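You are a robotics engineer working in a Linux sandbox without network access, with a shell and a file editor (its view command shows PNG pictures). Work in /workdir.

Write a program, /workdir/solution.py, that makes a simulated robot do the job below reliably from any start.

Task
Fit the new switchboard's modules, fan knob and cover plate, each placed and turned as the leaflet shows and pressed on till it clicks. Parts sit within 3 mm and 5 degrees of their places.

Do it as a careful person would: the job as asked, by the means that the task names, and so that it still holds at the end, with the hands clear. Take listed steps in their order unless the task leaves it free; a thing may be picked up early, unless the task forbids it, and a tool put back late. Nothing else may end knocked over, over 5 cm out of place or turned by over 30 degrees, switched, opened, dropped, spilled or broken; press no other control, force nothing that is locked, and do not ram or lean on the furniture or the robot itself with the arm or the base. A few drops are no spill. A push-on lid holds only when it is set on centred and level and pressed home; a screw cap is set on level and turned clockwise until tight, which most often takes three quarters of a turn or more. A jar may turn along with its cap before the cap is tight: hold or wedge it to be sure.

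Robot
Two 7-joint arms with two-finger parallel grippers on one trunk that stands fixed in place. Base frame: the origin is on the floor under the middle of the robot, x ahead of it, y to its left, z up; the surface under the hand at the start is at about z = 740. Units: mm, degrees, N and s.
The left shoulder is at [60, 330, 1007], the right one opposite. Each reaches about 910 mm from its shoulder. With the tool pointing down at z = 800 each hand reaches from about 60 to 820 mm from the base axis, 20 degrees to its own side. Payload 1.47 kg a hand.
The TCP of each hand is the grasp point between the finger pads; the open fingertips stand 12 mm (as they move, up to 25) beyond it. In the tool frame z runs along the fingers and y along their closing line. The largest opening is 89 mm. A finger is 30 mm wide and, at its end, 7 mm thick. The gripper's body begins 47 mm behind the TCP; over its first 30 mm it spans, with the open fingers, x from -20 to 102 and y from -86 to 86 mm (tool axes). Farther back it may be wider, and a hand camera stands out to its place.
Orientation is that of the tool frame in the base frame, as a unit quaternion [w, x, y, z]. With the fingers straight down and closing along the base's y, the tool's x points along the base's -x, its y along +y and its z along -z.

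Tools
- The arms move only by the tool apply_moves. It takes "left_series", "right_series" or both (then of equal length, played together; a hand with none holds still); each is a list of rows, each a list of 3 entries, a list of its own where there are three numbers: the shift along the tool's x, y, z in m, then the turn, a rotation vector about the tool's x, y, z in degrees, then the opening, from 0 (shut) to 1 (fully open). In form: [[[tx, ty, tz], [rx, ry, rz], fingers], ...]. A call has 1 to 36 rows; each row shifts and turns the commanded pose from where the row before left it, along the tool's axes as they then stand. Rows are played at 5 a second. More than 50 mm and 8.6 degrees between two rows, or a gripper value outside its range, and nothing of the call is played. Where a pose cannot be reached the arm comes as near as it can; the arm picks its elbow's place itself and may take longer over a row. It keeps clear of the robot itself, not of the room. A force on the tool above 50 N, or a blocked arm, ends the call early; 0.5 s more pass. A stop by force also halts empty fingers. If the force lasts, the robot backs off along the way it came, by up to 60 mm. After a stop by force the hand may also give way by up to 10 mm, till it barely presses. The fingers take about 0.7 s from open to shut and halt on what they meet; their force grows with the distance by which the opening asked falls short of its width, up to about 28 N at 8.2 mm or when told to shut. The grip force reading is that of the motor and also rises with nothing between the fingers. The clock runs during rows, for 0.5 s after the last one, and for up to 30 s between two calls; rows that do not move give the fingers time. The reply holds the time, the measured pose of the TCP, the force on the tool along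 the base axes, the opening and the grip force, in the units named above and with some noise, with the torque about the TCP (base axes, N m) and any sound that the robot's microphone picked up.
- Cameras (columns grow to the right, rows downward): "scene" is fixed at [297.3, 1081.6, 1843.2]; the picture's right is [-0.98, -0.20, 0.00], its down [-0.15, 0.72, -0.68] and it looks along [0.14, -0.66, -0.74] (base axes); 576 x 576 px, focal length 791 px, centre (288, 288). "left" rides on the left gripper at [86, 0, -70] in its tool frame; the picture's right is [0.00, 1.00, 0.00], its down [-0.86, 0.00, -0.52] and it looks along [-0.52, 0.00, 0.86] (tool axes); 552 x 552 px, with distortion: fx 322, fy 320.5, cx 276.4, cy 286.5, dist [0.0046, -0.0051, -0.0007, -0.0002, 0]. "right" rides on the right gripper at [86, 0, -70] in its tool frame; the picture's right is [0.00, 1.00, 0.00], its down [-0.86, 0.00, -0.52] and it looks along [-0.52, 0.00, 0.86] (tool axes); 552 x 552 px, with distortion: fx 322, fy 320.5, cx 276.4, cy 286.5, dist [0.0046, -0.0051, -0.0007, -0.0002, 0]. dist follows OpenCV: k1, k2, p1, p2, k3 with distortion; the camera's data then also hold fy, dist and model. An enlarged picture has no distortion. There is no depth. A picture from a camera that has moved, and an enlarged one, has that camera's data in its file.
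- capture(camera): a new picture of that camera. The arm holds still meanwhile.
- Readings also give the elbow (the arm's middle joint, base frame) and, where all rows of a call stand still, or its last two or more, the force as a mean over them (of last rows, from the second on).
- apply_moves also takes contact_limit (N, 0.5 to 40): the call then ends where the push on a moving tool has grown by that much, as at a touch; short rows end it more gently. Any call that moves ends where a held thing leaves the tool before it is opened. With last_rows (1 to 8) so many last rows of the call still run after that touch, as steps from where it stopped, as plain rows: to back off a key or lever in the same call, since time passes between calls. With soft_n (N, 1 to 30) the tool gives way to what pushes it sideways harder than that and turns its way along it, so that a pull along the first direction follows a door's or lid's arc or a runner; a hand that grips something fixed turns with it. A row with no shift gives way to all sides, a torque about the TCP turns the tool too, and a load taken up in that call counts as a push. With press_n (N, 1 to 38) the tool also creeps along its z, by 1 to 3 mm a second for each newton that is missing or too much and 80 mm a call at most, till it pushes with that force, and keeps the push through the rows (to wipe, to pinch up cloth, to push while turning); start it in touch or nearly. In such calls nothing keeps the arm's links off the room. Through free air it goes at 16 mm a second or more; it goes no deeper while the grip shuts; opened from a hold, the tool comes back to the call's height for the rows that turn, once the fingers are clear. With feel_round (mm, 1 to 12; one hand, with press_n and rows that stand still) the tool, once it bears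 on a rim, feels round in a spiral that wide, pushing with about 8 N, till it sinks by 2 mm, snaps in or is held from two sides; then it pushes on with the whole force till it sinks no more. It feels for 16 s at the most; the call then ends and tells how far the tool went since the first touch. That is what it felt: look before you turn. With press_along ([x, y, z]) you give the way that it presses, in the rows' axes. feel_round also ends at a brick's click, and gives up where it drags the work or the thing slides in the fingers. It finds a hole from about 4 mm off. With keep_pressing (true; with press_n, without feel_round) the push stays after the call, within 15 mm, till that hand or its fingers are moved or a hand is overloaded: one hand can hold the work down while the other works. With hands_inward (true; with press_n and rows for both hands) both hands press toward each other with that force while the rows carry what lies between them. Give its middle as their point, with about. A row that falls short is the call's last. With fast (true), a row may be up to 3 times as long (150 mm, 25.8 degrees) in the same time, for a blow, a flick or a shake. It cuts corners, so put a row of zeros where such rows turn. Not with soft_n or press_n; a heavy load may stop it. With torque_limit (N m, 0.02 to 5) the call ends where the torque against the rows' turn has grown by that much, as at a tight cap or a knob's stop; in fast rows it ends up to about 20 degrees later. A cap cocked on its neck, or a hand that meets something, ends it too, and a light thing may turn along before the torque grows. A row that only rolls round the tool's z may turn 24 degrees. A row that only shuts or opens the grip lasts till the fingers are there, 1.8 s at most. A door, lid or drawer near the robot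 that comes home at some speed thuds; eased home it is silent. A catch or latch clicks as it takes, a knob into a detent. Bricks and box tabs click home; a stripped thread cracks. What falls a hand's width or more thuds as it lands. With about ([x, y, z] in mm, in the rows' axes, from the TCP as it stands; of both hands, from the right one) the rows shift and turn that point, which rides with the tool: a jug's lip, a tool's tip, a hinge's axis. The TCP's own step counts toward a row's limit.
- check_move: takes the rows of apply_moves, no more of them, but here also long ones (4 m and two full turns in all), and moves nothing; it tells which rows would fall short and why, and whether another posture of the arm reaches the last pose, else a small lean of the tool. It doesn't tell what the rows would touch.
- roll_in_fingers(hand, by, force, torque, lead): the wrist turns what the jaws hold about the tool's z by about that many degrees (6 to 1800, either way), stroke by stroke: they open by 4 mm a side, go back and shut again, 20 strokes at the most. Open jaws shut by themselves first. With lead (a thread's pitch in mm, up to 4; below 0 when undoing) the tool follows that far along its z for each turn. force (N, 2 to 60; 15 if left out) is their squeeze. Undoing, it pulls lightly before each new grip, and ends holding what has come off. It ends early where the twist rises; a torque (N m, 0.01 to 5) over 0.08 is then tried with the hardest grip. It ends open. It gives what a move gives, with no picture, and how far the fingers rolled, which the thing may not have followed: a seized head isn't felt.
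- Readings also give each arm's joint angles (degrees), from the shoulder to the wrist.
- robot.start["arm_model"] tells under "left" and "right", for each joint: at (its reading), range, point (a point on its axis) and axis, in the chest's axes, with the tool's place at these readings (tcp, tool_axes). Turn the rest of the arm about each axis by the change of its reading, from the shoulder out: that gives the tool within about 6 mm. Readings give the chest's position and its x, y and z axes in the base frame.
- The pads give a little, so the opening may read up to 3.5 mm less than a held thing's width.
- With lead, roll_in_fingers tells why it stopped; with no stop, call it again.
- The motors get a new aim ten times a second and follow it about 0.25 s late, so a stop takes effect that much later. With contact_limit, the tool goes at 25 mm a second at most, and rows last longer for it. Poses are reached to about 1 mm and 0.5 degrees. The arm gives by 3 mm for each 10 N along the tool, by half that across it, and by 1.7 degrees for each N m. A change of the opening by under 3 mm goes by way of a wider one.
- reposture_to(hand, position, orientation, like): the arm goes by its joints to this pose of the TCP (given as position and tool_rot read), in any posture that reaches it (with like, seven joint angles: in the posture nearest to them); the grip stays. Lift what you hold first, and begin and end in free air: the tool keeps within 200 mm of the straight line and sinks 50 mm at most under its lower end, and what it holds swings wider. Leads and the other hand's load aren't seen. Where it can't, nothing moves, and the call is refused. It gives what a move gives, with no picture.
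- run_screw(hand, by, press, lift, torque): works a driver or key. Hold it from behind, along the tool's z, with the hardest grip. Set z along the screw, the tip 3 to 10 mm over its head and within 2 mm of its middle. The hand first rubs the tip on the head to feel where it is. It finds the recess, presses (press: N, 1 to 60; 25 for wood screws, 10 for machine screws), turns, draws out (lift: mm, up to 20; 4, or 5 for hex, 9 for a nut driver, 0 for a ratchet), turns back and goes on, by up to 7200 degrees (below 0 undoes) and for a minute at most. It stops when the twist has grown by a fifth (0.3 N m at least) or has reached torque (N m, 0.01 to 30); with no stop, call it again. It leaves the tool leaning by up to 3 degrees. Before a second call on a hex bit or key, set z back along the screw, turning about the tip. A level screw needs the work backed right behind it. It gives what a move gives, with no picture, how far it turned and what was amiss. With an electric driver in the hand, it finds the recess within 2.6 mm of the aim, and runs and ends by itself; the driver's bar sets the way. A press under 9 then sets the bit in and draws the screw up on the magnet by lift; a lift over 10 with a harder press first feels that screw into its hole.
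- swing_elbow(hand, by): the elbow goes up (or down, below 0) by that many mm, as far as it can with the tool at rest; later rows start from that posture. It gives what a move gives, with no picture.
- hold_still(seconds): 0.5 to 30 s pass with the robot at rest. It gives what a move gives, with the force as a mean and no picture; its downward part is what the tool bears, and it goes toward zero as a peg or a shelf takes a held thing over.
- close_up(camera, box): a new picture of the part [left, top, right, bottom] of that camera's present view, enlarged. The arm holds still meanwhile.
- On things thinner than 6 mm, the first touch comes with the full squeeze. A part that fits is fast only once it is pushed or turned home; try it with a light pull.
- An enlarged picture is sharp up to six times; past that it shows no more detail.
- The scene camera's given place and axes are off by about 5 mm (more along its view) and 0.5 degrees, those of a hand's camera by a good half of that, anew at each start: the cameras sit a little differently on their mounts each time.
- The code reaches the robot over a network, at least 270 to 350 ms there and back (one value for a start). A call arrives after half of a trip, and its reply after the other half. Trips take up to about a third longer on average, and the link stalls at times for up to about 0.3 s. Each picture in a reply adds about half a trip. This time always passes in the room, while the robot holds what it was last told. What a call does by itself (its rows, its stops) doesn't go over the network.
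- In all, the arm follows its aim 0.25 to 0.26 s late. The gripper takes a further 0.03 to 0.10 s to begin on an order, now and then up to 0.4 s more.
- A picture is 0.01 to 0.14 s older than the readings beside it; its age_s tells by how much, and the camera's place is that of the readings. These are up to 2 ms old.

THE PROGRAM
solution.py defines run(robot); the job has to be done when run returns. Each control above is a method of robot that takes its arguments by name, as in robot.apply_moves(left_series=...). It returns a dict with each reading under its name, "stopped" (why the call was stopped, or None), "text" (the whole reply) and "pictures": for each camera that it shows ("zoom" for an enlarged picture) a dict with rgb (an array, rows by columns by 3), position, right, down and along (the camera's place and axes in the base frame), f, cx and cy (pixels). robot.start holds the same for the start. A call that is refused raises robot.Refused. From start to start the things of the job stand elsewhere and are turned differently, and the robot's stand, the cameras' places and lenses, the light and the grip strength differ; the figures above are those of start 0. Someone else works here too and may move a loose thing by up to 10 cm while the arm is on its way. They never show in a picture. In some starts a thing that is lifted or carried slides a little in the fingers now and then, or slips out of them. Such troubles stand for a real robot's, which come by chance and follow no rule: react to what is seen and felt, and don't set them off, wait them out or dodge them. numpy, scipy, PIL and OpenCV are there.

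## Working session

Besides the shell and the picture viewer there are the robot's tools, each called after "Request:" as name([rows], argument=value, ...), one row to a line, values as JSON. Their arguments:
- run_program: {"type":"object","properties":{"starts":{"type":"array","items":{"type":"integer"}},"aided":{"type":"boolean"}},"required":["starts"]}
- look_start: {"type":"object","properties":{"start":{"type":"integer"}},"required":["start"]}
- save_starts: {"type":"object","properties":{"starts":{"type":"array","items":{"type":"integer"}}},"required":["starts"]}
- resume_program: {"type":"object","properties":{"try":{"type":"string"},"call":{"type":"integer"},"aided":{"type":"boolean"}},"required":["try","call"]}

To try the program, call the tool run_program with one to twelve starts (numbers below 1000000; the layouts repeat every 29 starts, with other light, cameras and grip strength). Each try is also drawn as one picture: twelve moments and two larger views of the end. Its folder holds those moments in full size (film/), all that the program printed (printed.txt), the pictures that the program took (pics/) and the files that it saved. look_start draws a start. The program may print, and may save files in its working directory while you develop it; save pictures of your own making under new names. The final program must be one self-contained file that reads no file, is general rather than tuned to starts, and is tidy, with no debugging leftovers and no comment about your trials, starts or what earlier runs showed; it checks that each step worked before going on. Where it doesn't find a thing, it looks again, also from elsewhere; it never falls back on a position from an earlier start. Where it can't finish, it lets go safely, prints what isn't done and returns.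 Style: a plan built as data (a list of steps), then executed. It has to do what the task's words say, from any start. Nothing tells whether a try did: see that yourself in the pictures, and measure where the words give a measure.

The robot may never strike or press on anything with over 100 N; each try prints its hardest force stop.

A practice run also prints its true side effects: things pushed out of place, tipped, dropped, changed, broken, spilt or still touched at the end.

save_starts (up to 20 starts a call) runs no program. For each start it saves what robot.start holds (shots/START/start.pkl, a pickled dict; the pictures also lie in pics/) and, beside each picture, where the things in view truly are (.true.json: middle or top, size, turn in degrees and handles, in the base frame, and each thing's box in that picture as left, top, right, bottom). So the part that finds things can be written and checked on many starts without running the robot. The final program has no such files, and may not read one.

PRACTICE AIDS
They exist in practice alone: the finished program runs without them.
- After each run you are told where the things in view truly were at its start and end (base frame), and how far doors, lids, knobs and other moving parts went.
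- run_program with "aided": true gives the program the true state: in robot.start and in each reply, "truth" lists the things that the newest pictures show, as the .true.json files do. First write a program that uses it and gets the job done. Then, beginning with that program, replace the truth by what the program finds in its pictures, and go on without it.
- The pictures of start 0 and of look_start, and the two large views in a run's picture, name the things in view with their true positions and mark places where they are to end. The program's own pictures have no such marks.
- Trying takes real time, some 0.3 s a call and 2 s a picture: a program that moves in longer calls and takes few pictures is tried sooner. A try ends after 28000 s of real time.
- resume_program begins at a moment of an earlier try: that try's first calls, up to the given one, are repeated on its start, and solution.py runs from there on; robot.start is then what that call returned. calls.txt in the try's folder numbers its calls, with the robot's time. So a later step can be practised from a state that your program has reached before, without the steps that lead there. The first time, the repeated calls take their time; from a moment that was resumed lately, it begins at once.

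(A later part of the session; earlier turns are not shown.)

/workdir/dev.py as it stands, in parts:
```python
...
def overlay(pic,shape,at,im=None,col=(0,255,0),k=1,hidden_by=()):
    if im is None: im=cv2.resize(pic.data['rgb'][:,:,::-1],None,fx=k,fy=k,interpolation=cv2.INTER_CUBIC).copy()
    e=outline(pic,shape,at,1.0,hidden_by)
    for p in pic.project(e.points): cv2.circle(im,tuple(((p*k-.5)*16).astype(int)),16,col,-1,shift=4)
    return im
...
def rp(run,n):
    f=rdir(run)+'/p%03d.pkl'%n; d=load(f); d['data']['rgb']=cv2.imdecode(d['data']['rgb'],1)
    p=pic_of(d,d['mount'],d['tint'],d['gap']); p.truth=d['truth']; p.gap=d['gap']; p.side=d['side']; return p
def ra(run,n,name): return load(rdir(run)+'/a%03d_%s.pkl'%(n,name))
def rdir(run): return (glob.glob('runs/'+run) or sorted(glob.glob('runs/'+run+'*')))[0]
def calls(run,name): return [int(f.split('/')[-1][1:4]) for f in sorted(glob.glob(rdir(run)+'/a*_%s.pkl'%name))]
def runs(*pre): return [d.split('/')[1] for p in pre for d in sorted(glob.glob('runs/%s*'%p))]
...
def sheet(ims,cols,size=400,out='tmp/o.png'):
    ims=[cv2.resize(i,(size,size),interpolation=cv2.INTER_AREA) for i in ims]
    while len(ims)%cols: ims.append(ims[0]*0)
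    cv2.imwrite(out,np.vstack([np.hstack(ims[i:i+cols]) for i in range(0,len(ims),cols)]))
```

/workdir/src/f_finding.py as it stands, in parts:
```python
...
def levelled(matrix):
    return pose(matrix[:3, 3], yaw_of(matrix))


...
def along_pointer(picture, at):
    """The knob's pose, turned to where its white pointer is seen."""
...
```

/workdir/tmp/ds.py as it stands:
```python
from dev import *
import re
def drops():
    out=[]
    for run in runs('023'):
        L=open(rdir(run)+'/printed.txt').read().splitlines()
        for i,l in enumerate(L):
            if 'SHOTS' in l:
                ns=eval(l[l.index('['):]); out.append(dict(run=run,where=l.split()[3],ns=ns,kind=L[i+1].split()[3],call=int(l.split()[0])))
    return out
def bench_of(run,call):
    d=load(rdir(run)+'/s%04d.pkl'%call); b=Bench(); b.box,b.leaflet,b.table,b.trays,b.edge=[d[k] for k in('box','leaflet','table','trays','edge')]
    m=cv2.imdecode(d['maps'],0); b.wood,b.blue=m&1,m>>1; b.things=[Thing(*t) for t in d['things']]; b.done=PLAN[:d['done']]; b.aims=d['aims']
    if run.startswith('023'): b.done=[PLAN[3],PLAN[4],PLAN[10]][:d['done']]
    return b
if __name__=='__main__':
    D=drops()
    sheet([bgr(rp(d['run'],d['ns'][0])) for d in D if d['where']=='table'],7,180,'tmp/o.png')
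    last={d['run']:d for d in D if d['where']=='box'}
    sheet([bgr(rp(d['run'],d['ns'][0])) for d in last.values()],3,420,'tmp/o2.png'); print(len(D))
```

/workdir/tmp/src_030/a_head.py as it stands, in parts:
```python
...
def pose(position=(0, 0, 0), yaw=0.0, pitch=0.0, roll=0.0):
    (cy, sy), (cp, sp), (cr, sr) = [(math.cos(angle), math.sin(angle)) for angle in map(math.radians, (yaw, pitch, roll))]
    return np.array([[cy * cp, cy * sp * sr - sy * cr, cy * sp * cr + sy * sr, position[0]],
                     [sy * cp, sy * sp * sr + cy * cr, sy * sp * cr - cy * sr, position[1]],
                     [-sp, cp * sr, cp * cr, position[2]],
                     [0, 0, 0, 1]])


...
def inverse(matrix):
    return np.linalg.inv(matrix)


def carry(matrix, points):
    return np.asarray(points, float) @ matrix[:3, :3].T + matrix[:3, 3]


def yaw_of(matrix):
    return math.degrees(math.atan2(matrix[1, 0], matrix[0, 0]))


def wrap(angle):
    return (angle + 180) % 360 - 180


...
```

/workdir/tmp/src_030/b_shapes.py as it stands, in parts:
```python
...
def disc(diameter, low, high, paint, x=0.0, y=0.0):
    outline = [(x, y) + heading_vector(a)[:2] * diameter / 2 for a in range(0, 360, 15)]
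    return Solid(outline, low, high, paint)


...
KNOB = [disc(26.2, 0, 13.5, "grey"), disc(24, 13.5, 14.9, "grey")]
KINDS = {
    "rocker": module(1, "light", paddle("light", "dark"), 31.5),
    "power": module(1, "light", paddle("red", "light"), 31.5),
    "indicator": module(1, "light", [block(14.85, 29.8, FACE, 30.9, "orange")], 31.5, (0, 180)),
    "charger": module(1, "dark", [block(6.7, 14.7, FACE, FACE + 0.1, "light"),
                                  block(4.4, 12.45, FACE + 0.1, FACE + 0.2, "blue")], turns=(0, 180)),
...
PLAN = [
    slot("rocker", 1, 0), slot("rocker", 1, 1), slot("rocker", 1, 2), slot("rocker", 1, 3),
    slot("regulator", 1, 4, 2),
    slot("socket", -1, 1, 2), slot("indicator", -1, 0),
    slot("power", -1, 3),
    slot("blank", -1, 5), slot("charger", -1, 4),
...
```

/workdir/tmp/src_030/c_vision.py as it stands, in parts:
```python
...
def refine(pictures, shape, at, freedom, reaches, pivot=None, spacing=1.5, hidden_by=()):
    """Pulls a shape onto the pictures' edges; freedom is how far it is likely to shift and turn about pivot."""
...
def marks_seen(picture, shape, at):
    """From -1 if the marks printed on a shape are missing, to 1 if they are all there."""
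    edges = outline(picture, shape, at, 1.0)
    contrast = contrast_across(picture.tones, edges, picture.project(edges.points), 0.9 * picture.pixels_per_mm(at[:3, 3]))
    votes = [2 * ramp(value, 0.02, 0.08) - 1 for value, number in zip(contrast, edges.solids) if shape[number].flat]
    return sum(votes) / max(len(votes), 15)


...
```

```bash
cd /workdir && cat dev.py | head -70; cat src/c_vision.py
```

```text
import glob,pickle,json,sys
exec(''.join(open(f).read() for f in sorted(glob.glob('/workdir/src/*.py'))).replace('    return Thing(kind, fit.pose) if fit.support > 0.6 and (sh','    identify.last = sorted(judged, key=lambda entry: -entry[0])\n    return Thing(kind, fit.pose) if fit.support > 0.6 and (sh').replace('    return Thing(kind, fit.pose, astray=True)','    examine.last = sorted(judged, key=lambda entry: -entry[0])\n    return Thing(kind, fit.pose, astray=True)'))
from mont import mont
np.set_printoptions(suppress=True,precision=2,linewidth=170)
def load(f): return pickle.load(open(f,'rb'))
def hand_pose_of(d):
    M=np.eye(4); M[:3,:3]=Rotation.from_matrix(np.stack([d['right'],d['down'],d['along']],1)).as_matrix(); M[:3,3]=d['position']; return M@inverse(CAMERA_ON_TOOL)
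def overlay(pic,shape,at,im=None,col=(0,255,0),k=1,hidden_by=()):
    if im is None: im=cv2.resize(pic.data['rgb'][:,:,::-1],None,fx=k,fy=k,interpolation=cv2.INTER_CUBIC).copy()
    e=outline(pic,shape,at,1.0,hidden_by)
    for p in pic.project(e.points): cv2.circle(im,tuple(((p*k-.5)*16).astype(int)),16,col,-1,shift=4)
    return im
import time
def pic_of(d,mount=np.zeros(6),tint=np.ones(3),gap=88.7): return Picture(d['data'],d['hand'],mount,tint,placed(finger_solids(gap)+[PALM],d['hand']))
def sets(): return [(f.split('/')[1][9:],load(f)) for f in sorted(glob.glob('runs/01[56]_*/data.pkl'))]
def truth(D,n): return [t for t in D['truth'] if n in t['name']]
def looks_img(p):
    L=p.looks; im=L[...,0:1]*np.array([255,255,255])+L[...,1:2]*np.array([90,90,90])+L[...,2:3]*np.array([0,0,255])+L[...,3:4]*np.array([0,220,220])+p.ground[...,1:]*np.array([120,0,0])+p.ground[...,:1]*np.array([0,25,60])
    im=im*p.clear[...,None]+(1-p.clear[...,None])*np.array([0,70,0]); return np.clip(im,0,255).astype(np.uint8)
def rp(run,n):
    f=rdir(run)+'/p%03d.pkl'%n; d=load(f); d['data']['rgb']=cv2.imdecode(d['data']['rgb'],1)
    p=pic_of(d,d['mount'],d['tint'],d['gap']); p.truth=d['truth']; p.gap=d['gap']; p.side=d['side']; return p
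def ra(run,n,name): return load(rdir(run)+'/a%03d_%s.pkl'%(n,name))
def rdir(run): return (glob.glob('runs/'+run) or sorted(glob.glob('runs/'+run+'*')))[0]
def calls(run,name): return [int(f.split('/')[-1][1:4]) for f in sorted(glob.glob(rdir(run)+'/a*_%s.pkl'%name))]
def runs(*pre): return [d.split('/')[1] for p in pre for d in sorted(glob.glob('runs/%s*'%p))]
def bgr(p): return p.data['rgb'][:,:,::-1].copy()
def sheet(ims,cols,size=400,out='tmp/o.png'):
    ims=[cv2.resize(i,(size,size),interpolation=cv2.INTER_AREA) for i in ims]
    while len(ims)%cols: ims.append(ims[0]*0)
    cv2.imwrite(out,np.vstack([np.hstack(ims[i:i+cols]) for i in range(0,len(ims),cols)]))
# ---------------------------------------------------------------- pictures

CAMERA_ON_TOOL = np.array([[0, -0.8557, -0.5175, 86], [1, 0, 0, 0], [0, -0.5175, 0.8557, -70], [0, 0, 0, 1]])
# What a pixel counts for a paint, if it looks: light, dark, red, golden, or like the table or a tray.
GAINS = {
    "light": (1, -0.6, -1, -1, -1), "dark": (-0.6, 1, -1, -1, -0.8), "grey": (0.8, 0.8, -1, -1, -1),
    "red": (-0.3, -1, 1.3, -1, -0.3), "orange": (0, -0.8, -0.5, 0.3, 0.8), "blue": (0, 0.5, -1, -1, 1),
    "gold": (-0.2, -1, -1, 1, -1), "wood": (-0.8, -0.8, 0, 0, 0.8),
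    "around": (-0.7, -0.3, -0.7, -0.7, 0), "nothing": (0, 0, 0, 0, 0),
}
# In which of a picture's tones a paint differs from what lies round it, and to which side.
CONTRASTS = {"light": (0, 1), "dark": (1, -1), "grey": (1, -1), "red": (0, -1), "orange": (0, -1),
             "blue": (0, -1), "gold": (2, 1)}


def ramp(values, low, high):
    return np.clip((values - low) / (high - low), 0, 1)


def level_grid(centre, cells, cell):
    """Points on a level square, x along its columns."""
    x, y = np.meshgrid(*[np.arange(-cells, cells + 1) * cell] * 2)
    return np.dstack([x, y, 0 * x]) + centre


def white_in(rgb):
    """A rough white balance: the colour of the lightest pixels that are nearly grey."""
    pixels = rgb.reshape(-1, 3)
    greys = pixels[(np.ptp(pixels, axis=1) <= 0.25 * pixels.max(axis=1)) & (pixels.max(axis=1) < 250)]
    return np.median(greys[greys.min(axis=1) >= np.percentile(greys.min(axis=1), 70)], axis=0) + 1


class Picture:
    def __init__(self, data, hand_pose, mount, tint, covered_by):
        """hand_pose is the tool's pose, mount and tint the camera's errors, covered_by the solids in its way."""
        self.data, self.hand_pose = data, hand_pose
        self.pose = hand_pose @ CAMERA_ON_TOOL @ nudge(mount)
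        self.size = data["rgb"].shape[0]
        rgb = np.minimum(data["rgb"] * (tint.max() / tint), 255).astype(np.float32)
        red, green, blue = np.moveaxis(cv2.GaussianBlur(rgb, (0, 0), 0.8), 2, 0)
        least, most = rgb.min(axis=2), rgb.max(axis=2)
        warmth, golden = (red - blue) / (most + 8), (green - (red + blue) / 2) / (most + 10)
        self.tones = np.stack([least, most + 1.5 * (most - least), green * np.clip(1 + 8 * golden, 0.3, 2.5)])
        warm, cool = ramp(warmth, 0.11, 0.23), ramp(-warmth, 0.2, 0.33)
        ground = most[(warm + cool > 0.9) & (most > 40)]
        brightness = most / (np.median(ground) if ground.size > 5000 else 130)
        warm, cool = warm * ramp(brightness, 0.22, 0.42), cool * ramp(brightness, 0.22, 0.42)
        light, neutral = ramp(brightness, 0.52, 0.87), 1 - warm - cool
        reddish, gold = warm * ramp(-golden, 0.14, 0.22), warm * ramp(golden, 0.04, 0.08)
        self.looks = np.dstack([neutral * light, neutral * (1 - light), reddish, gold]).astype(np.float32)
        self.ground = np.dstack([(warm - gold) * (brightness > 0.5), cool]).astype(np.float32)
        self.clear = np.ones(most.shape, np.uint8)
        self.blank_out(covered_by, margin=1)

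    def blank_out(self, solids, margin):
        for solid in solids:
            hull = self.hull(solid.corners)[1].astype(np.int32)
            cv2.fillConvexPoly(self.clear, hull, 0)
            cv2.polylines(self.clear, [hull], True, 0, 2 * margin)

    def project(self, points):
        local = (np.asarray(points, float) - self.pose[:3, 3]) @ self.pose[:3, :3]
        depth = np.maximum(local[..., 2], 5)
        x, y = local[..., 0] / depth, local[..., 1] / depth
        if "dist" in self.data:
            k1, k2, p1, p2, k3 = self.data["dist"]
            r2 = np.minimum(x * x + y * y, 2)
            gain = 1 + k1 * r2 + k2 * r2 ** 2 + k3 * r2 ** 3
            x, y = x * gain + 2 * p1 * x * y + p2 * (r2 + 2 * x * x), y * gain + p1 * (r2 + 2 * y * y) + 2 * p2 * x * y
        f = self.data["f"]
        return np.stack([self.data["cx"] + f * x, self.data["cy"] + self.data.get("fy", f) * y], axis=-1)

    def hull(self, corners):
        """The corners that make a convex solid's outline, and their pixels."""
        pixels = self.project(corners)
        order = cv2.convexHull(pixels.astype(np.float32), returnPoints=False)[:, 0]
        return corners[order], pixels[order]

    def shows(self, pixels, border=2):
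        inside = ((pixels > border) & (pixels < self.size - border)).all(axis=-1)
        index = np.clip(pixels, 0, self.size - 1).astype(int)
        return inside & (self.clear[index[..., 1], index[..., 0]] > 0)

    def pixels_per_mm(self, point):
        return self.data["f"] / max(carry(inverse(self.pose), point)[2], 20)

    def onto_plane(self, points, z):
        """Where the camera sees these points on the level plane at z."""
        eye = self.pose[:3, 3]
        return eye + (points - eye) * ((z - eye[2]) / (points[..., 2:] - eye[2]))

    def from_above(self, layers, centre, cells, cell):
        """Layers of the picture on level_grid(centre, cells, cell), and where they are known."""
        pixels = self.project(level_grid(centre, cells, cell)).astype(np.float32)
        layers = cv2.GaussianBlur(layers, (0, 0), max(0.4 * cell * self.pixels_per_mm(centre), 0.3))
        known = self.shows(pixels).astype(np.float32)
        return cv2.remap(layers, pixels - 0.5, None, cv2.INTER_LINEAR) * known[..., None], known

    def back_to_front(self, shape, at):
        from_top = (self.pose[:3, 3] - at[:3, 3]) @ at[:3, 2] > shape[0].corners[:, 2].max()
        return shape if from_top else shape[::-1]


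# ---------------------------------------------------------------- matching shapes by their colours

def draw(picture, shape, at, centre, cells, cell, rim):
    """The gains of a shape as the picture would show it on level_grid(centre, cells, cell)."""
    paints = ["nothing", "around"] + [solid.paint for solid in picture.back_to_front(shape, at)]
    canvas = np.zeros((4 * cells + 2,) * 2, np.uint8)
    for number, solid in enumerate(picture.back_to_front(shape, at), 2):
        flat = (picture.onto_plane(carry(at, solid.corners), centre[2]) - centre)[:, :2] * 2 / cell + 2 * cells + 0.5
        cv2.fillConvexPoly(canvas, cv2.convexHull((flat * 16).astype(np.int32)), number, shift=4)
    grown = cv2.dilate(canvas, np.ones((2 * round(2 * rim / cell) + 1,) * 2, np.uint8))
    canvas[(grown > 0) & (canvas == 0)] = 1
    gains = np.array([GAINS[paint] for paint in paints], np.float32)[canvas]
    return cv2.resize(gains, None, fx=0.5, fy=0.5, interpolation=cv2.INTER_AREA)


def match(pictures, guesses, centre, within, radius, cell, rim=2.0):
    """Slides each guess (label, shape, pose) over the level plane through centre.

    Returns (score in mm2, share of the highest possible score, label, pose) for each, best first.
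    """
    cells, slack = math.ceil(radius / cell), math.ceil(within / cell)
    views = [picture.from_above(picture.looks, centre, cells + slack, cell) for picture in pictures]
    results = []
    for label, shape, at in guesses:
        scores = highest = 0
        for picture, (looks, known) in zip(pictures, views):
            gains = draw(picture, shape, at, centre, cells, cell, rim)
            scores += cv2.matchTemplate(looks, np.ascontiguousarray(gains[..., :4] - gains[..., 4:]), cv2.TM_CCORR)
            scores += cv2.matchTemplate(known, np.ascontiguousarray(gains[..., 4]), cv2.TM_CCORR)
            highest += gains.max(axis=2).sum()
        _, best, _, (column, row) = cv2.minMaxLoc(scores)
        shift = pose(((column - slack) * cell, (row - slack) * cell, 0))
        results.append((best * cell ** 2 / len(pictures), best / highest, label, shift @ at))
    return sorted(results, key=lambda result: -result[0])


# ---------------------------------------------------------------- fitting shapes to edges

@dataclass
class Outline:
    """Points on a shape's visible edges, with the way out of their solid in the picture."""
    points: np.ndarray
    normals: np.ndarray
    tones: np.ndarray
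    signs: np.ndarray
    solids: np.ndarray


def within_hull(pixels, hull, margin):
    sides = np.roll(hull, -1, axis=0) - hull
    normals = np.column_stack([sides[:, 1], -sides[:, 0]]) / (np.linalg.norm(sides, axis=1)[:, None] + 1e-9)
    return (pixels @ normals.T - (hull * normals).sum(axis=1)).max(axis=1) < margin


def outline(picture, shape, at, spacing=1.5, hidden_by=()):
    order = picture.back_to_front(shape, at)
    hulls = [picture.hull(carry(at, solid.corners)) for solid in order]
    others = [picture.hull(solid.corners)[1] for solid in hidden_by]
    margin = 0.6 * picture.pixels_per_mm(at[:3, 3])
    pieces = []
    for number, (solid, (corners, hull)) in enumerate(zip(order, hulls)):
        ends = np.roll(corners, -1, axis=0)
        marks = np.r_[0, np.cumsum(np.linalg.norm(ends - corners, axis=1))]
        count = max(10, int(marks[-1] / spacing))
        along = (np.arange(count) + 0.5) * marks[-1] / count
        side = np.searchsorted(marks, along) - 1
        points = corners[side] + (ends - corners)[side] * ((along - marks[side]) / np.diff(marks)[side])[:, None]
        way = (np.roll(hull, -1, axis=0) - hull)[side]
        normals = np.column_stack([way[:, 1], -way[:, 0]]) / (np.linalg.norm(way, axis=1)[:, None] + 1e-9)
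        pixels = picture.project(points)
        keep = picture.shows(pixels, 4)
        rivals = [h for n, (s, (_, h)) in enumerate(zip(order, hulls))
                  if n > number or (n < number and s.paint == solid.paint and not solid.flat and not s.flat)]
        for rival in rivals + others:
            keep &= ~within_hull(pixels + normals * margin, rival, 0.3 * margin)
        label = np.tile([*CONTRASTS[solid.paint], shape.index(solid)], (keep.sum(), 1))
        pieces.append((points[keep], normals[keep], *label.T))
    return Outline(*[np.concatenate(column) for column in zip(*pieces)])


def find_edges(picture, edges, reach):
    """For each point of an outline: the pixel of the best edge within reach, and its contrast."""
    offsets = span(reach + 2, 0.5)
    pixels = picture.project(edges.points)
    across = edges.normals[:, ::-1] * (1, -1)
    profile = 0
    for aside in (-1.5, 0, 1.5):
        at = (pixels + aside * across)[:, None] + edges.normals[:, None] * offsets[:, None] - 0.5
        layer = np.broadcast_to(edges.tones[:, None], at.shape[:2])
        profile = profile + map_coordinates(picture.tones, [layer, at[..., 1], at[..., 0]], order=1, mode="nearest") / 3
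    inner, outer, offsets = profile[:, :-6], profile[:, 6:], offsets[3:-3]
    step = edges.signs[:, None] * (inner - outer)
    contrast = step / (inner + outer + 30)
    best = (np.minimum(contrast, 0.05 + 0.3 * contrast) * np.exp(-0.5 * (offsets / reach) ** 2)).argmax(axis=1)
    each = np.arange(len(best))
    weights = np.clip(step - 0.5 * step[each, best, None], 0, None) * (abs(offsets - offsets[best, None]) <= 2.5)
    offset = (weights * offsets).sum(axis=1) / (weights.sum(axis=1) + 1e-9)
    return pixels + edges.normals * offset[:, None], np.clip(contrast[each, best], 0, None)


@dataclass
class Fit:
    pose: np.ndarray
    support: float       # share of the outline that lies on an edge in the picture
    evidence: float      # the length that does, less the length that does not


def misfits(picture, shape, at, pivot, reach, spacing, hidden_by):
    """A row for each point of an outline: its miss, tolerance, contrast and weight, and how it moves with the pose."""
    edges, scale = outline(picture, shape, at, spacing, hidden_by), picture.pixels_per_mm(at[:3, 3])
    if len(edges.points) < 12:
        return np.zeros((0, 10))
    found, contrast = find_edges(picture, edges, max(reach * scale, 2))
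    pixels = picture.project(edges.points)
    moved = [picture.project(carry(pivot @ nudge(0.1 * unit) @ inverse(pivot), edges.points)) for unit in np.eye(6)]
    miss, *slopes = [((other - pixels) * edges.normals).sum(axis=1) / scale for other in [found] + moved]
    weight = ramp(contrast, 0.02, 0.12) * [0.1 if shape[n].paint == "grey" else 1 for n in edges.solids]
    return np.column_stack([miss, np.full(len(miss), max(0.35, 0.8 / scale)), contrast, weight, 10 * np.transpose(slopes)])


def refine(pictures, shape, at, freedom, reaches, pivot=None, spacing=1.5, hidden_by=()):
    """Pulls a shape onto the pictures' edges; freedom is how far it is likely to shift and turn about pivot."""
    pivot = at if pivot is None else pivot
    stiffness = np.diag(1 / np.maximum(freedom, 1e-4) ** 2)
    total, now = np.zeros(6), at
    for reach in reaches:
        rows = np.concatenate([misfits(picture, shape, now, pivot, reach, spacing, hidden_by) for picture in pictures])
        if not len(rows):
            return Fit(at, 0.0, 0.0)
        (misses, tolerance, contrast, trust), slopes = rows[:, :4].T, rows[:, 4:]
        change = np.zeros(6)
        for width in np.geomspace(np.maximum(reach, tolerance), np.maximum(reach / 4, tolerance / 2), 6):
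            weights = trust / (1 + ((misses - slopes @ change) / width) ** 2) ** 2 / (3 * tolerance ** 2)
            normal = slopes.T @ (slopes * weights[:, None]) + stiffness
            change = np.linalg.solve(normal, slopes.T @ (weights * misses) - stiffness @ total)
        total += change
        now = pivot @ nudge(total) @ inverse(pivot) @ at
    held = (abs(misses - slopes @ change) < 1.5 * tolerance) & (contrast > 0.04)
    return Fit(now, held.mean(), (2 * held - 1).sum() * spacing / len(pictures))


def contrast_across(tones, edges, pixels, distance):
    """How much the tones differ, the right way round, at this distance to either side of an outline."""
    inner, outer = [np.clip(pixels + side * distance * edges.normals, 0, tones.shape[1] - 1).astype(int) for side in (-1, 1)]
    inner, outer = [tones[edges.tones, index[..., 1], index[..., 0]] for index in (inner, outer)]
    return edges.signs * (inner - outer) / (inner + outer + 30)


def marks_seen(picture, shape, at):
    """From -1 if the marks printed on a shape are missing, to 1 if they are all there."""
    edges = outline(picture, shape, at, 1.0)
    contrast = contrast_across(picture.tones, edges, picture.project(edges.points), 0.9 * picture.pixels_per_mm(at[:3, 3]))
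    votes = [2 * ramp(value, 0.02, 0.08) - 1 for value, number in zip(contrast, edges.solids) if shape[number].flat]
    return sum(votes) / max(len(votes), 15)


def scan(picture, shape, at, ranges, grain, pivot=None, spacing=2.5, hidden_by=()):
    """Tries all shifts and turns about pivot in ranges; returns the pose whose outline meets the most edges."""
    pivot = at if pivot is None else pivot
    edges = outline(picture, shape, at, spacing, hidden_by)
    if len(edges.points) < 12:
        return at
    blur = max(0.5 * grain * picture.pixels_per_mm(at[:3, 3]), 0.7)
    tones = np.stack([cv2.GaussianBlur(tone, (0, 0), blur) for tone in picture.tones])
    local = carry(inverse(pivot), edges.points)
    shifts = np.array(list(itertools.product(*ranges[:3])), float)
    changes, scores = [], []
    for turn in itertools.product(*ranges[3:]):
        pixels = picture.project(carry(pivot, carry(nudge((0, 0, 0, *turn)), local) + shifts[:, None]))
        scores.append((np.clip(contrast_across(tones, edges, pixels, blur), -0.05, 0.15) * picture.shows(pixels)).mean(axis=1))
        changes.append(np.column_stack([shifts, np.tile(turn, (len(shifts), 1))]))
    return pivot @ nudge(np.concatenate(changes)[np.concatenate(scores).argmax()]) @ inverse(pivot) @ at
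```

```bash
cd /workdir && cat > tmp/k1.py <<'EOF'
import sys; sys.path.insert(0,'tmp')
from ds import *
step=PLAN[10]; ims=[]
for run in runs('027','029','030','031'):
    L=open(rdir(run)+'/printed.txt').read().splitlines(); seen=0
    for l in L:
        m=re.search(r'in mouth \[(\d+)\] (\S+)',l)
        if not m: continue
        seen+=1
        if seen>4: break
        call=int(l.split()[0]); n=int(m[1]); p=rp(run,n)
        bn=max(c for c in calls(run,'box') if c<n); box=levelled(ra(run,bn,'box')['result'])
        seat=box@pose(step.place)
        T=[t for t in p.truth if 'knob' in t['name']]
        fits=[refine([p],KNOB,seat@pose((0,0,h)),(1,1,3,1,1,1.5),(2,1.2,.7)) for h in range(0,9,4)]
        f=max(fits,key=lambda f:f.support); at=along_pointer(p,f.pose); mk=marks_seen(p,KINDS['knob'].shape,at)
        if m[2]=='None' or f.support<0.62:
            print(run,n,m[2][:4],'sup %.2f marks %.2f'%(f.support,mk),(inverse(seat)@at)[:3,3],'y%.1f'%wrap(yaw_of(at)-yaw_of(seat)),T and (carry(inverse(seat),T[0]['centre'])-(0,0,7.5),round(wrap(T[0]['yaw']-yaw_of(seat)),1)))
            ims.append(overlay(p,KINDS['knob'].shape,at))
        else: print('.',end='%.2f/%.1f '%(f.support,mk))
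sheet(ims[:12],4,380)
EOF
./py tmp/k1.py
```

```text
.0.71/0.9 .0.76/1.0 .0.66/1.0 027_start238 55 [-0. sup 0.56 marks 0.84 [-0.1   0.04  0.86] y-0.2 (array([0.9 , 0.4 , 2.22]), -0.2)
.0.99/0.9 .0.76/0.9 .0.66/0.9 .0.69/0.9 .0.83/0.8 .0.79/1.0 .0.63/0.9 .0.87/1.0 .0.76/1.0 .0.81/0.9 .0.78/0.9 .0.74/1.0 .0.71/1.0 .0.77/1.0 .0.66/1.0 .0.77/1.0 .0.78/1.0 .0.78/0.8 .0.81/1.0 .0.79/0.9 .0.74/1.0 .0.71/0.8 030_start313 66 [-0. sup 0.56 marks 0.75 [-0.12 -0.    0.93] y2.1 (array([ 0.67, -1.09,  2.28]), 2.0)
.0.79/0.9 .0.64/0.9 .0.76/1.0 .0.77/1.0 .0.65/1.0 .0.73/0.8 .0.72/1.0 .0.78/1.0 .0.67/1.0 .0.63/0.9 031_start346 62 None sup 0.45 marks 0.91 [0.19 0.15 2.87] y-0.0 (array([ 0.26, -0.26,  2.58]), -0.8)
031_start346 68 None sup 0.38 marks 0.34 [ 0.28 -0.04 -0.01] y-0.0 (array([ 0.79, -0.07,  1.14]), -0.8)
031_start346 74 None sup 0.39 marks 0.32 [ 0.21 -0.   -0.18] y-0.7 (array([0.84, 0.02, 1.08]), -0.8)
031_start346 80 [ sup 0.55 marks 0.91 [ 0.21 -0.05  0.37] y0.3 (array([ 0.62, -0.21,  1.04]), -0.8)
.0.78/1.0 .1.00/0.8 031_start352 101 None sup 0.44 marks 0.64 [-0.14 -0.3   2.92] y0.2 (array([ 0.57, -0.57,  2.83]), -0.5)
031_start352 107 [-0. sup 0.60 marks 0.87 [-0.06 -0.04  0.05] y0.3 (array([ 0.29, -0.09,  0.18]), -0.4)
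031_start355 74 None sup 0.51 marks 0.67 [-0.16  0.01  2.74] y-0.7 (array([ 0.05, -0.1 ,  2.26]), -1.3)
031_start355 80 None sup 0.53 marks 0.82 [0.01 0.22 0.16] y-1.9 (array([-0.21,  0.83,  0.69]), -1.1)
031_start355 86 None sup 0.47 marks 0.85 [-0.03  0.19 -0.16] y-1.1 (array([-0.21,  0.98,  0.67]), -1.1)
031_start355 92 None sup 0.49 marks 0.77 [-0.01  0.18  0.03] y-1.2 (array([-0.21,  0.69,  0.56]), -1.0)
```

View /workdir/tmp/o.png

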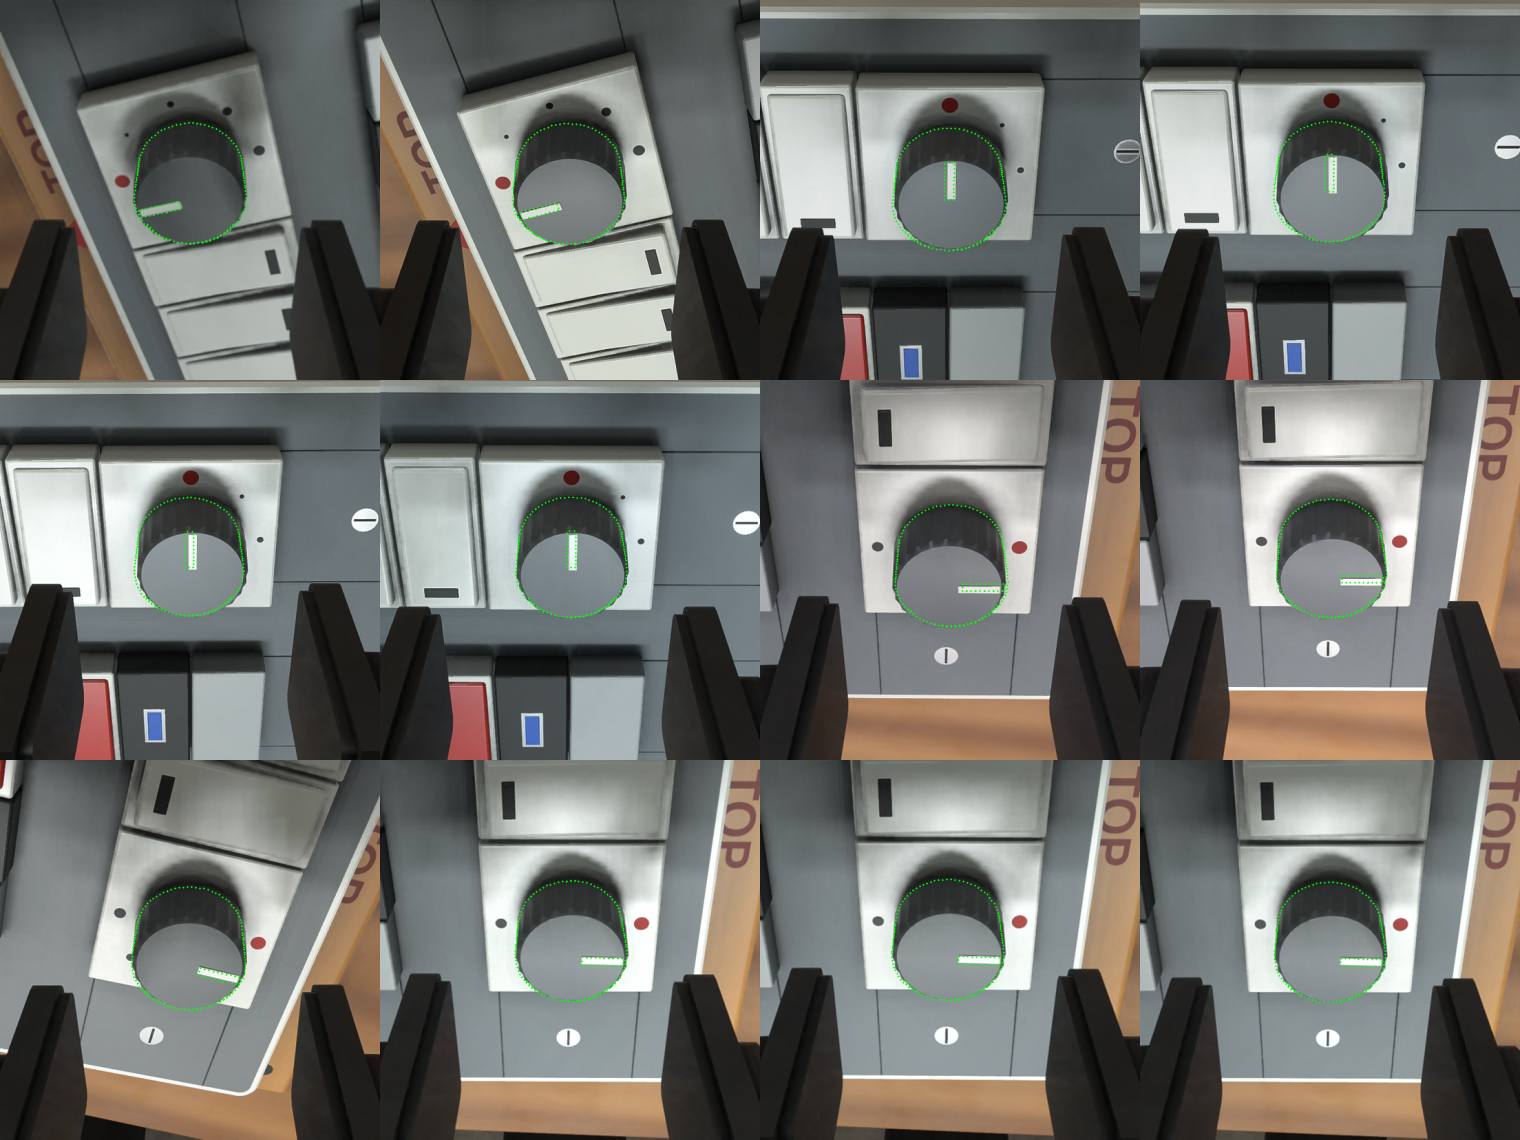

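```bash
cd /workdir && cat > tmp/k2.py <<'EOF'
import sys; sys.path.insert(0,'tmp')
from ds import *
step=PLAN[10]; POS=[]; NEG=[]; TAB=[]
for run in runs('027','030','031'):
    L=open(rdir(run)+'/printed.txt').read().splitlines(); seen=0; k=False
    for l in L:
        if 'STEP' in l: k='knob' in l
        m=re.search(r'in mouth (\[[\d, ]+\])',l)
        if m and k:
            ns=eval(m[1]); P=[rp(run,n) for n in ns]
            bn=max(c for c in calls(run,'box') if c<ns[0]); seat=levelled(ra(run,bn,'box')['result'])@pose(step.place)
            T=[t for p in P for t in p.truth if 'knob' in t['name']]
            on=T and np.linalg.norm(carry(inverse(seat),T[0]['centre'])[:2])<3
            seen+=1
            if seen<5: (POS if on else NEG).append((run,P,seat))
        m=re.search(r'identify p(\d+) .*\] knob \[',l)
        if m and len(TAB)<30: TAB.append((rp(run,int(m[1])),ra(run,int(m[1]),'identify')['result'][1]))
print(len(POS),len(NEG),len(TAB))
def cone(d0,d1,lo,hi,paint='grey'):
    s=disc(d0,lo,hi,paint); s.corners[1::2,:2]*=d1/d0; return s
def sup(shape,P,seat): return max(refine(P,shape,seat@pose((0,0,h)),(1,1,3,1,1,1.5),(2,1.2,.7)).support for h in (0,4,8))
for name,shape in [('old',KNOB)]+[((a,b,h),[cone(a,b,0,h)]) for a,b,h in [(26.2,24,14.9),(26.6,24,14.9),(27,24,14.9),(26.6,24.6,14.9),(26.2,24.6,14.9),(26,25,14.9),(26.6,23.4,14.9)]]:
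    p=np.array([sup(shape,P,s) for r,P,s in POS]); n=np.array([sup(shape,P,s) for r,P,s in NEG])
    t=np.array([refine([q],shape,at,(3,3,1.5,.05,.05,6),(2,1.2,.7)).support for q,at in TAB])
    print(name,'shaft mean %.2f'%p.mean(),np.sort(p)[:4],'none',np.sort(n)[-3:],'table %.2f'%t.mean(),np.sort(t)[:3])
EOF
./py tmp/k2.py; for r in 341 346 359; do echo == $r; grep -B44 -m1 "does not go into" runs/031_start$r/printed.txt | grep "plan\|inhand\|move . \(stop\|ok\)" | cut -c1-150 | tail -12; done
```

```text
45 16 30
old shaft mean 0.71 [0.38 0.44 0.45 0.51] none [0.11 0.12 0.13] table 0.82 [0.61 0.72 0.73]
(26.2, 24, 14.9) shaft mean 0.51 [0.33 0.35 0.38 0.39] none [0.07 0.08 0.08] table 0.60 [0.42 0.53 0.54]
(26.6, 24, 14.9) shaft mean 0.55 [0.39 0.4  0.4  0.42] none [0.07 0.07 0.08] table 0.64 [0.51 0.53 0.53]
(27, 24, 14.9) shaft mean 0.59 [0.4  0.44 0.44 0.44] none [0.06 0.07 0.08] table 0.69 [0.51 0.52 0.53]
(26.6, 24.6, 14.9) shaft mean 0.62 [0.41 0.42 0.44 0.47] none [0.07 0.07 0.08] table 0.77 [0.58 0.58 0.68]
(26.2, 24.6, 14.9) shaft mean 0.57 [0.39 0.39 0.4  0.43] none [0.08 0.08 0.09] table 0.68 [0.51 0.56 0.56]
(26, 25, 14.9) shaft mean 0.59 [0.38 0.4  0.41 0.44] none [0.07 0.09 0.1 ] table 0.74 [0.59 0.6  0.62]
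(26.6, 23.4, 14.9) shaft mean 0.49 [0.38 0.38 0.38 0.38] none [0.06 0.06 0.08] table 0.54 [0.44 0.47 0.48]
== 341
289  618.3    move r stop to [601.  -16.9 823.7  89.3  12. ] off [ 1.6 -1.1  4.3 -0.1 -0.1] F [ 3.   0.4 -0.2] gap 44.4  
293  620.9   inhand  | err [-0.3 -1.2 -0.6] y0.4 tilt0
294  626.2    move r ok to [603.5 -16.9 840.7  89.4  12. ] off [ 0.   0.  -0.8  0.1  0. ] F [0.4 0.4 0.6] gap 44.4  
295  628.5    move r stop to [603.5 -16.9 823.7  89.4  12. ] off [ 0.1 -0.5  9.   0.1 -0.1] F [-1.2 -0.1  0.6] gap 44.4  
296  630.1    move r stop to [603.5 -16.9 823.7  89.4  12. ] off [ 0.  -0.6  8.8 -0.   0.2] F [-0.4 -0.3  0.2] gap 44.4  
300  632.7   inhand  | err [ 0.3 -1.2 -0.3] y0.3 tilt0
301  638.4    move r ok to [602.4 -14.5 841.   89.3  12. ] off [ 0.2 -0.7  0.9  0.   0.1] F [ 0.1 -1.4  0. ] gap 44.4  
302  639.7    move r stop to [602.4 -14.5 824.   89.3  12. ] off [-0.  -0.9 17.4 -0.1 -0.1] F [ 1.  -3.2  0. ] gap 44.4  
306  642.1   inhand  | err [-0.2 -1.5 -0.1] y0.3 tilt0
307  647.7    move r ok to [602.2 -19.3 840.6  89.3  12. ] off [0.1 0.1 0.1 0.  0.1] F [-0.3 -0.3 -0.3] gap 44.4  
308  650.4    move r stop to [602.2 -19.3 823.6  89.3  12. ] off [0.  0.9 4.6 0.2 0.3] F [ 1.6  0.5 -0.2] gap 44.4  
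309  651.8    move r ok to [602.2 -19.3 823.6  89.3  12. ] off [ 0.4  1.2  4.2 -0.3 -0.2] F [-0.2  1.3  5.5] gap 44.4  
== 346
131  276.4   inhand  | err [-0.   1.   1.4] y-0.4 tilt0
132  279.5    move r ok to [613.4  89.9 839.2  90.7  -0. ] off [-1.3 -0.5 -0.1  0.1  0.3] F [-0.8  0.2 -0.2] gap 44.6  
134  282.7    move r stop to [613.4  89.9 822.2  90.7  -0. ] off [-0.5  0.6  9.6  0.1 -0.3] F [-2.4  1.3 -0.2] gap 44.6  
135  285.0    move r stop to [613.4  89.9 822.2  90.7  -0. ] off [-0.3  0.6  3.6  0.1  0.1] F [-2.2 -0.7  1.2] gap 44.6  
139  287.7   inhand  | err [0.3 0.4 0.7] y-0.2 tilt0
140  291.2    move r ok to [612.3  92.4 839.   90.8  -0. ] off [-0.1  0.5 -0.8  0.  -0.2] F [-0.1 -0.7  0.2] gap 44.6  
141  293.4    move r stop to [612.3  92.4 822.   90.8  -0. ] off [ 0.6 -0.9  9.8  0.  -0.2] F [-0.9  0.4 -0.2] gap 44.6  
142  295.1    move r stop to [612.3  92.4 822.   90.8  -0. ] off [ 0.  -1.3  8.8  0.  -0.2] F [-1.1 -0.4 -0.2] gap 44.6  
146  297.9   inhand  | err [-0.   1.   1.3] y-0.2 tilt0
147  302.1    move r ok to [612.4  87.6 839.   90.8  -0. ] off [ 2.3 -1.5  0.   0.   0.1] F [-0.7  0.8 -0.6] gap 44.6  
149  305.5    move r stop to [612.4  87.6 822.   90.8  -0. ] off [-0.4  0.4 11.2  0.  -0.1] F [0.2 0.  0.6] gap 44.6  
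150  307.2    move r stop to [612.4  87.6 822.   90.8  -0. ] off [-0.3  0.9 11.2 -0.6  0.1] F [-0.3  0.   1.2] gap 44.6  
== 359
476 1103.0   inhand  | err [ 0.1 -0.3  0.5] y0.2 tilt1
477 1109.3    move l ok to [662.2 108.2 839.4  88.2  -0. ] off [-0.8 -0.1 -0.8  0.  -0.2] F [ 0.  -0.3 -0.8] gap 44.3  
478 1112.1    move l stop to [662.2 108.2 822.4  88.2  -0. ] off [-0.8 -0.5  3.8  0.   0.1] F [-0.9  1.6  0.9] gap 44.3  
479 1113.4    move l ok to [662.2 108.2 822.4  88.2  -0. ] off [-0.4 -0.5  3.7  0.1  0.2] F [-2.4  3.3  3.4] gap 44.3  
483 1116.3   inhand  | err [0.4 0.1 0.8] y0.2 tilt0
484 1121.5    move l ok to [661.  110.5 839.4  88.2  -0. ] off [-1.4 -0.4 -1.6  0.  -0.1] F [-0.3 -0.7 -0.2] gap 44.3  
487 1126.5    move l stop to [661.  110.5 822.4  88.2  -0. ] off [-0.  -0.2 10.2 -0.1 -0.2] F [ 0.1 -0.8 -0.2] gap 44.3  
488 1128.4    move l stop to [661.  110.5 822.4  88.2  -0. ] off [ 0.7 -0.2 10.3 -0.1 -0.2] F [ 0.7 -2.3  1. ] gap 44.3  
492 1131.9   inhand  | err [-0.1 -0.   0.3] y0.2 tilt0
493 1137.5    move l ok to [660.9 105.5 839.2  88.2  -0. ] off [ 0.2  0.7  1.6  0.  -0.2] F [-0.7  0.6 -0.3] gap 44.3  
494 1139.7    move l stop to [660.9 105.5 822.2  88.2  -0. ] off [ 0.6  1.7  9.   0.  -0.1] F [ 0.4  2.2 -0.1] gap 44.3  
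495 1141.4    move l stop to [660.9 105.5 822.2  88.2  -0. ] off [0.6 1.4 9.2 0.  0.2] F [-1.4  2.3  0.9] gap 44.3  
```

```bash
cd /workdir && grep -B22 -m1 "regulator did not click" runs/031_start340/printed.txt | cut -c1-170; echo; grep -B18 -m1 "knob did not click" runs/031_start340/printed.txt | cut -c1-170; echo;  grep -B10 -A4 -m1 "fingers missed" runs/031_start359/printed.txt | cut -c1-190; echo; grep "LOOK FOR\|left the tool" runs/031_start362/printed.txt | head -4 | cut -c1-170
```

```text
167  346.5 STEP 4 regulator
168  346.5  plan regulator [ 552.9 -477.8  739.6] y-14.5 t0.0 right w44 pick [ 552. -479.  784.   76.   12.] place [725. -33. 817.  -0.  12.] seat d4 [ 16.  51.   9.  62.
171  350.6   identify p42 [ 553. -478.  740.] regulator [ 551.8 -477.9  738.1] y-14.4 t0.0 regulator w642 sh0.91 sup0.97  | err [-0.2  0.1 -1.9] y0.6 tilt0
172  356.0    move r ok to [ 551.4 -479.6  782.7   75.6   12. ] off [ 0.2 -0.1  0.7 -0.2 -0.3] F [0.3 0.1 0.4] gap 59.4  
173  357.9    grip 0 gap 44.3 
177  364.0   box p43 [692.4  11.8 791.6] y-90.3 t0.1 sup0.94  | err [-0.7 -0.2 -2.4] y-0.3 tilt0
177  364.0   inhand  | err [ 0.6 -1.7 -2.3] y-0.5 tilt0
178  368.0    move r ok to [725.3 -33.4 844.3  -0.3  12. ] off [ 0.6  0.7  0.6 -0.1  0.1] F [ 0.1  0.7 -0.9] gap 44.3  
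178  368.0    settled [0.6 0.7 0.6]
179  370.3    move r ok to [725.3 -33.4 830.3  -0.3  12. ] off [ 0.6  0.2  1.6 -0.1 -0.1] F [-2.1 -1.6  1.2] gap 44.3  
180  371.5    grip 50 gap 50.6 
181  372.5   press regulator
184  375.5    grip 17 gap 17.2 
185  379.4    SOUND heard: snap
185  379.4    move r stop to [733.6 -33.4 819.4  -0.3  15. ] off [ 0.4  0.  12.4 -0.   0.1] F [0.1 0.8 0.7] gap 17.2 heard: snap 
186  381.6    move r stop to [733.6 -33.4 814.4  -0.3  15. ] off [-0.   0.6 17.6 -0.1  0.4] F [-0.8 -1.4  0.2] gap 17.2  
187  384.1    move r stop to [733.6 -33.4 811.4  -0.3  15. ] off [-0.6  0.6 20.6  0.   0.2] F [0.5 0.1 1.8] gap 17.2  
188  386.6    move r stop to [733.6 -33.4 808.4  -0.3  15. ] off [-0.8  0.  23.4 -0.  -0.4] F [-1.6 -1.   2.4] gap 17.8  
189  387.8    pressed regulator above 3.4 {'snap': 1}
189  387.8   LOOK FOR regulator [726.6 -33.4 796.6]
192  390.1   box p44 [693.1  11.8 793.2] y-90.3 t0.1 sup0.92  | err [ 0.1 -0.3 -0.8] y-0.3 tilt0
206  413.9   in mouth [46, 47, 48] [ 0.3 -0.3  0.7] y-0.2 t0.2  | err [ 0.2  0.4 -0.1] y-0.4 tilt0
Trying again: the regulator did not click home.

485  990.4    move r ok to [726.  -33.7 852.6  29.7  12. ] off [-0.7  0.4 -0.1 -0.3 -0. ] F [-0.7 -0.4 -0.5] gap 25.5  
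485  990.4    settled [-0.7  0.4 -0.1]
486  992.8    move r ok to [726.  -33.7 836.6  29.7  12. ] off [0.4 0.4 0.4 0.1 0.1] F [ 1.4 -0.8  0.1] gap 25.5  
487  994.4    grip 32 gap 32.7 
488  995.6   press knob
491  997.8   in mouth [88] [-0.2  0.1  3.2] y0.5 t0.0  | err [-0.3 -0.2 -1.8] y0.2 tilt0
494 1001.3    grip 0 gap 0.0 
495 1007.2    SOUND heard: snap
495 1007.2    move r stop to [732.9 -29.8 837.7  29.7  15. ] off [-0.2 -0.7  8.4  0.1  0.1] F [-0.2 -0.4  1.5] gap 0.0 heard: snap 
496 1008.8    move r stop to [732.9 -29.8 836.7  29.7  15. ] off [-0.8 -0.2  9.7  0.1  0.1] F [-0.2  0.3  0.2] gap 0.0  
497 1010.4    move r stop to [732.9 -29.8 835.7  29.7  15. ] off [-0.5 -0.9 10.6 -0.3 -0.1] F [ 0.4 -0.3  0.8] gap 0.0  
498 1012.2    move r stop to [732.9 -29.8 833.7  29.7  15. ] off [-0.5 -0.2 12.7 -0.3 -0.1] F [-0.1  0.   0.7] gap 0.0  
499 1013.5    pressed knob above 3.7 {'snap': 1}
499 1013.5   LOOK FOR knob [726.6 -33.4 811.5]
502 1015.5   box p89 [693.2  11.8 793.3] y-90.3 t0.1 sup0.96  | err [ 0.1 -0.2 -0.7] y-0.3 tilt0
507 1026.1    wound right [-52. -40.  20. 145.  25.  63. -44.]
508 1028.0    unwound right [ -7. -40. -16. 146.  -5.  58. -19.]
517 1044.3   in mouth [91, 92, 93] [-0.3 -0.2  2.7] y-0.1 t0.0  | err [0.2 0.  1.4] y-0.4 tilt0
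Trying again: the knob did not click home.

118  294.1   identify p45 [524. -31. 740.] rocker [524.  -31.6 740. ] y-92.8 t0.0 rocker w496 sh0.81 sup0.98  | err [ 0.   0.4 -0. ] y0.2 tilt0
119  300.2    move l ok to [524.  -31.6 780.5 -92.8   0. ] off [-2.1  1.6  0.5  0.1 -0.2] F [-0.6 -0.2  0.5] gap 59.8  
120  301.7    grip 0 gap 0.0 
121  303.1    grip 60 gap 59.2 
122  304.2   LOOK FOR rocker [524.  -31.6 765. ]
124  308.5    wound left [ 27. -52. -40. 143. -32.  68.   4.]
125  310.2    unwound left [ -7. -39. -16. 144.  -5.  60. -19.]
129  313.5   identify p47 [566.  21. 740.] rocker [563.6  21.  740.2] y-92.1 t0.0 rocker w348 sh0.88 sup0.85  | err [-0.4  0.   0.2] y-0.1 tilt0
140  337.8   in mouth [48, 49, 50] None None
140  337.8   examine [48, 49, 50] None [729.9 148.4 833.8] y-2.9 t173.3 rocker w1 sh0.64 sup0.29  | err [165.7 125.5  61.9] y89.1 tilt0
Trying again: the fingers missed the rocker.
142  366.8    wound left [ 117.   43. -152.  144.   31.   67.  -50.]
143  370.7    unwound left [ -7. -39. -16. 145.  -5.  59. -19.]
144  370.7  plan rocker [563.6  21.  740.2] y-92.1 t0.0 left w21 pick [564.  21. 782.  -2.  -0.] place [732. 173. 816.  -2.   0.] seat d8 [ -7. -39. -16. 145.  -5.  59. -19.]
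147  376.2   identify p51 [564.  21. 740.] rocker [563.6  21.4 739.6] y-92.1 t0.0 rocker w397 sh0.72 sup0.93  | err [-0.4  0.4 -0.4] y-0.1 tilt0

 75  167.2    move l stop to [664.6 121.6 856.  -90.   -0. ] off [-133.8  -62.1   -2.9   76.7   -0.2] F [0.5 0.7 1. ] gap 0.0  ['stopped in row 8 (left hand): the held th
 76  168.4   LOOK FOR rocker [530.8  59.5 878.1]
136  298.2    move r stop to [664.2  75.8 857.6  90.   12. ] off [ -72.7 -106.7   -9.8   -0.4   -0.2] F [ 0.   0.9 -0.6] gap 0.0  ['stopped in row 1 (right hand): the hel
137  299.3   LOOK FOR rocker [591.5 -30.9 872.8]
```

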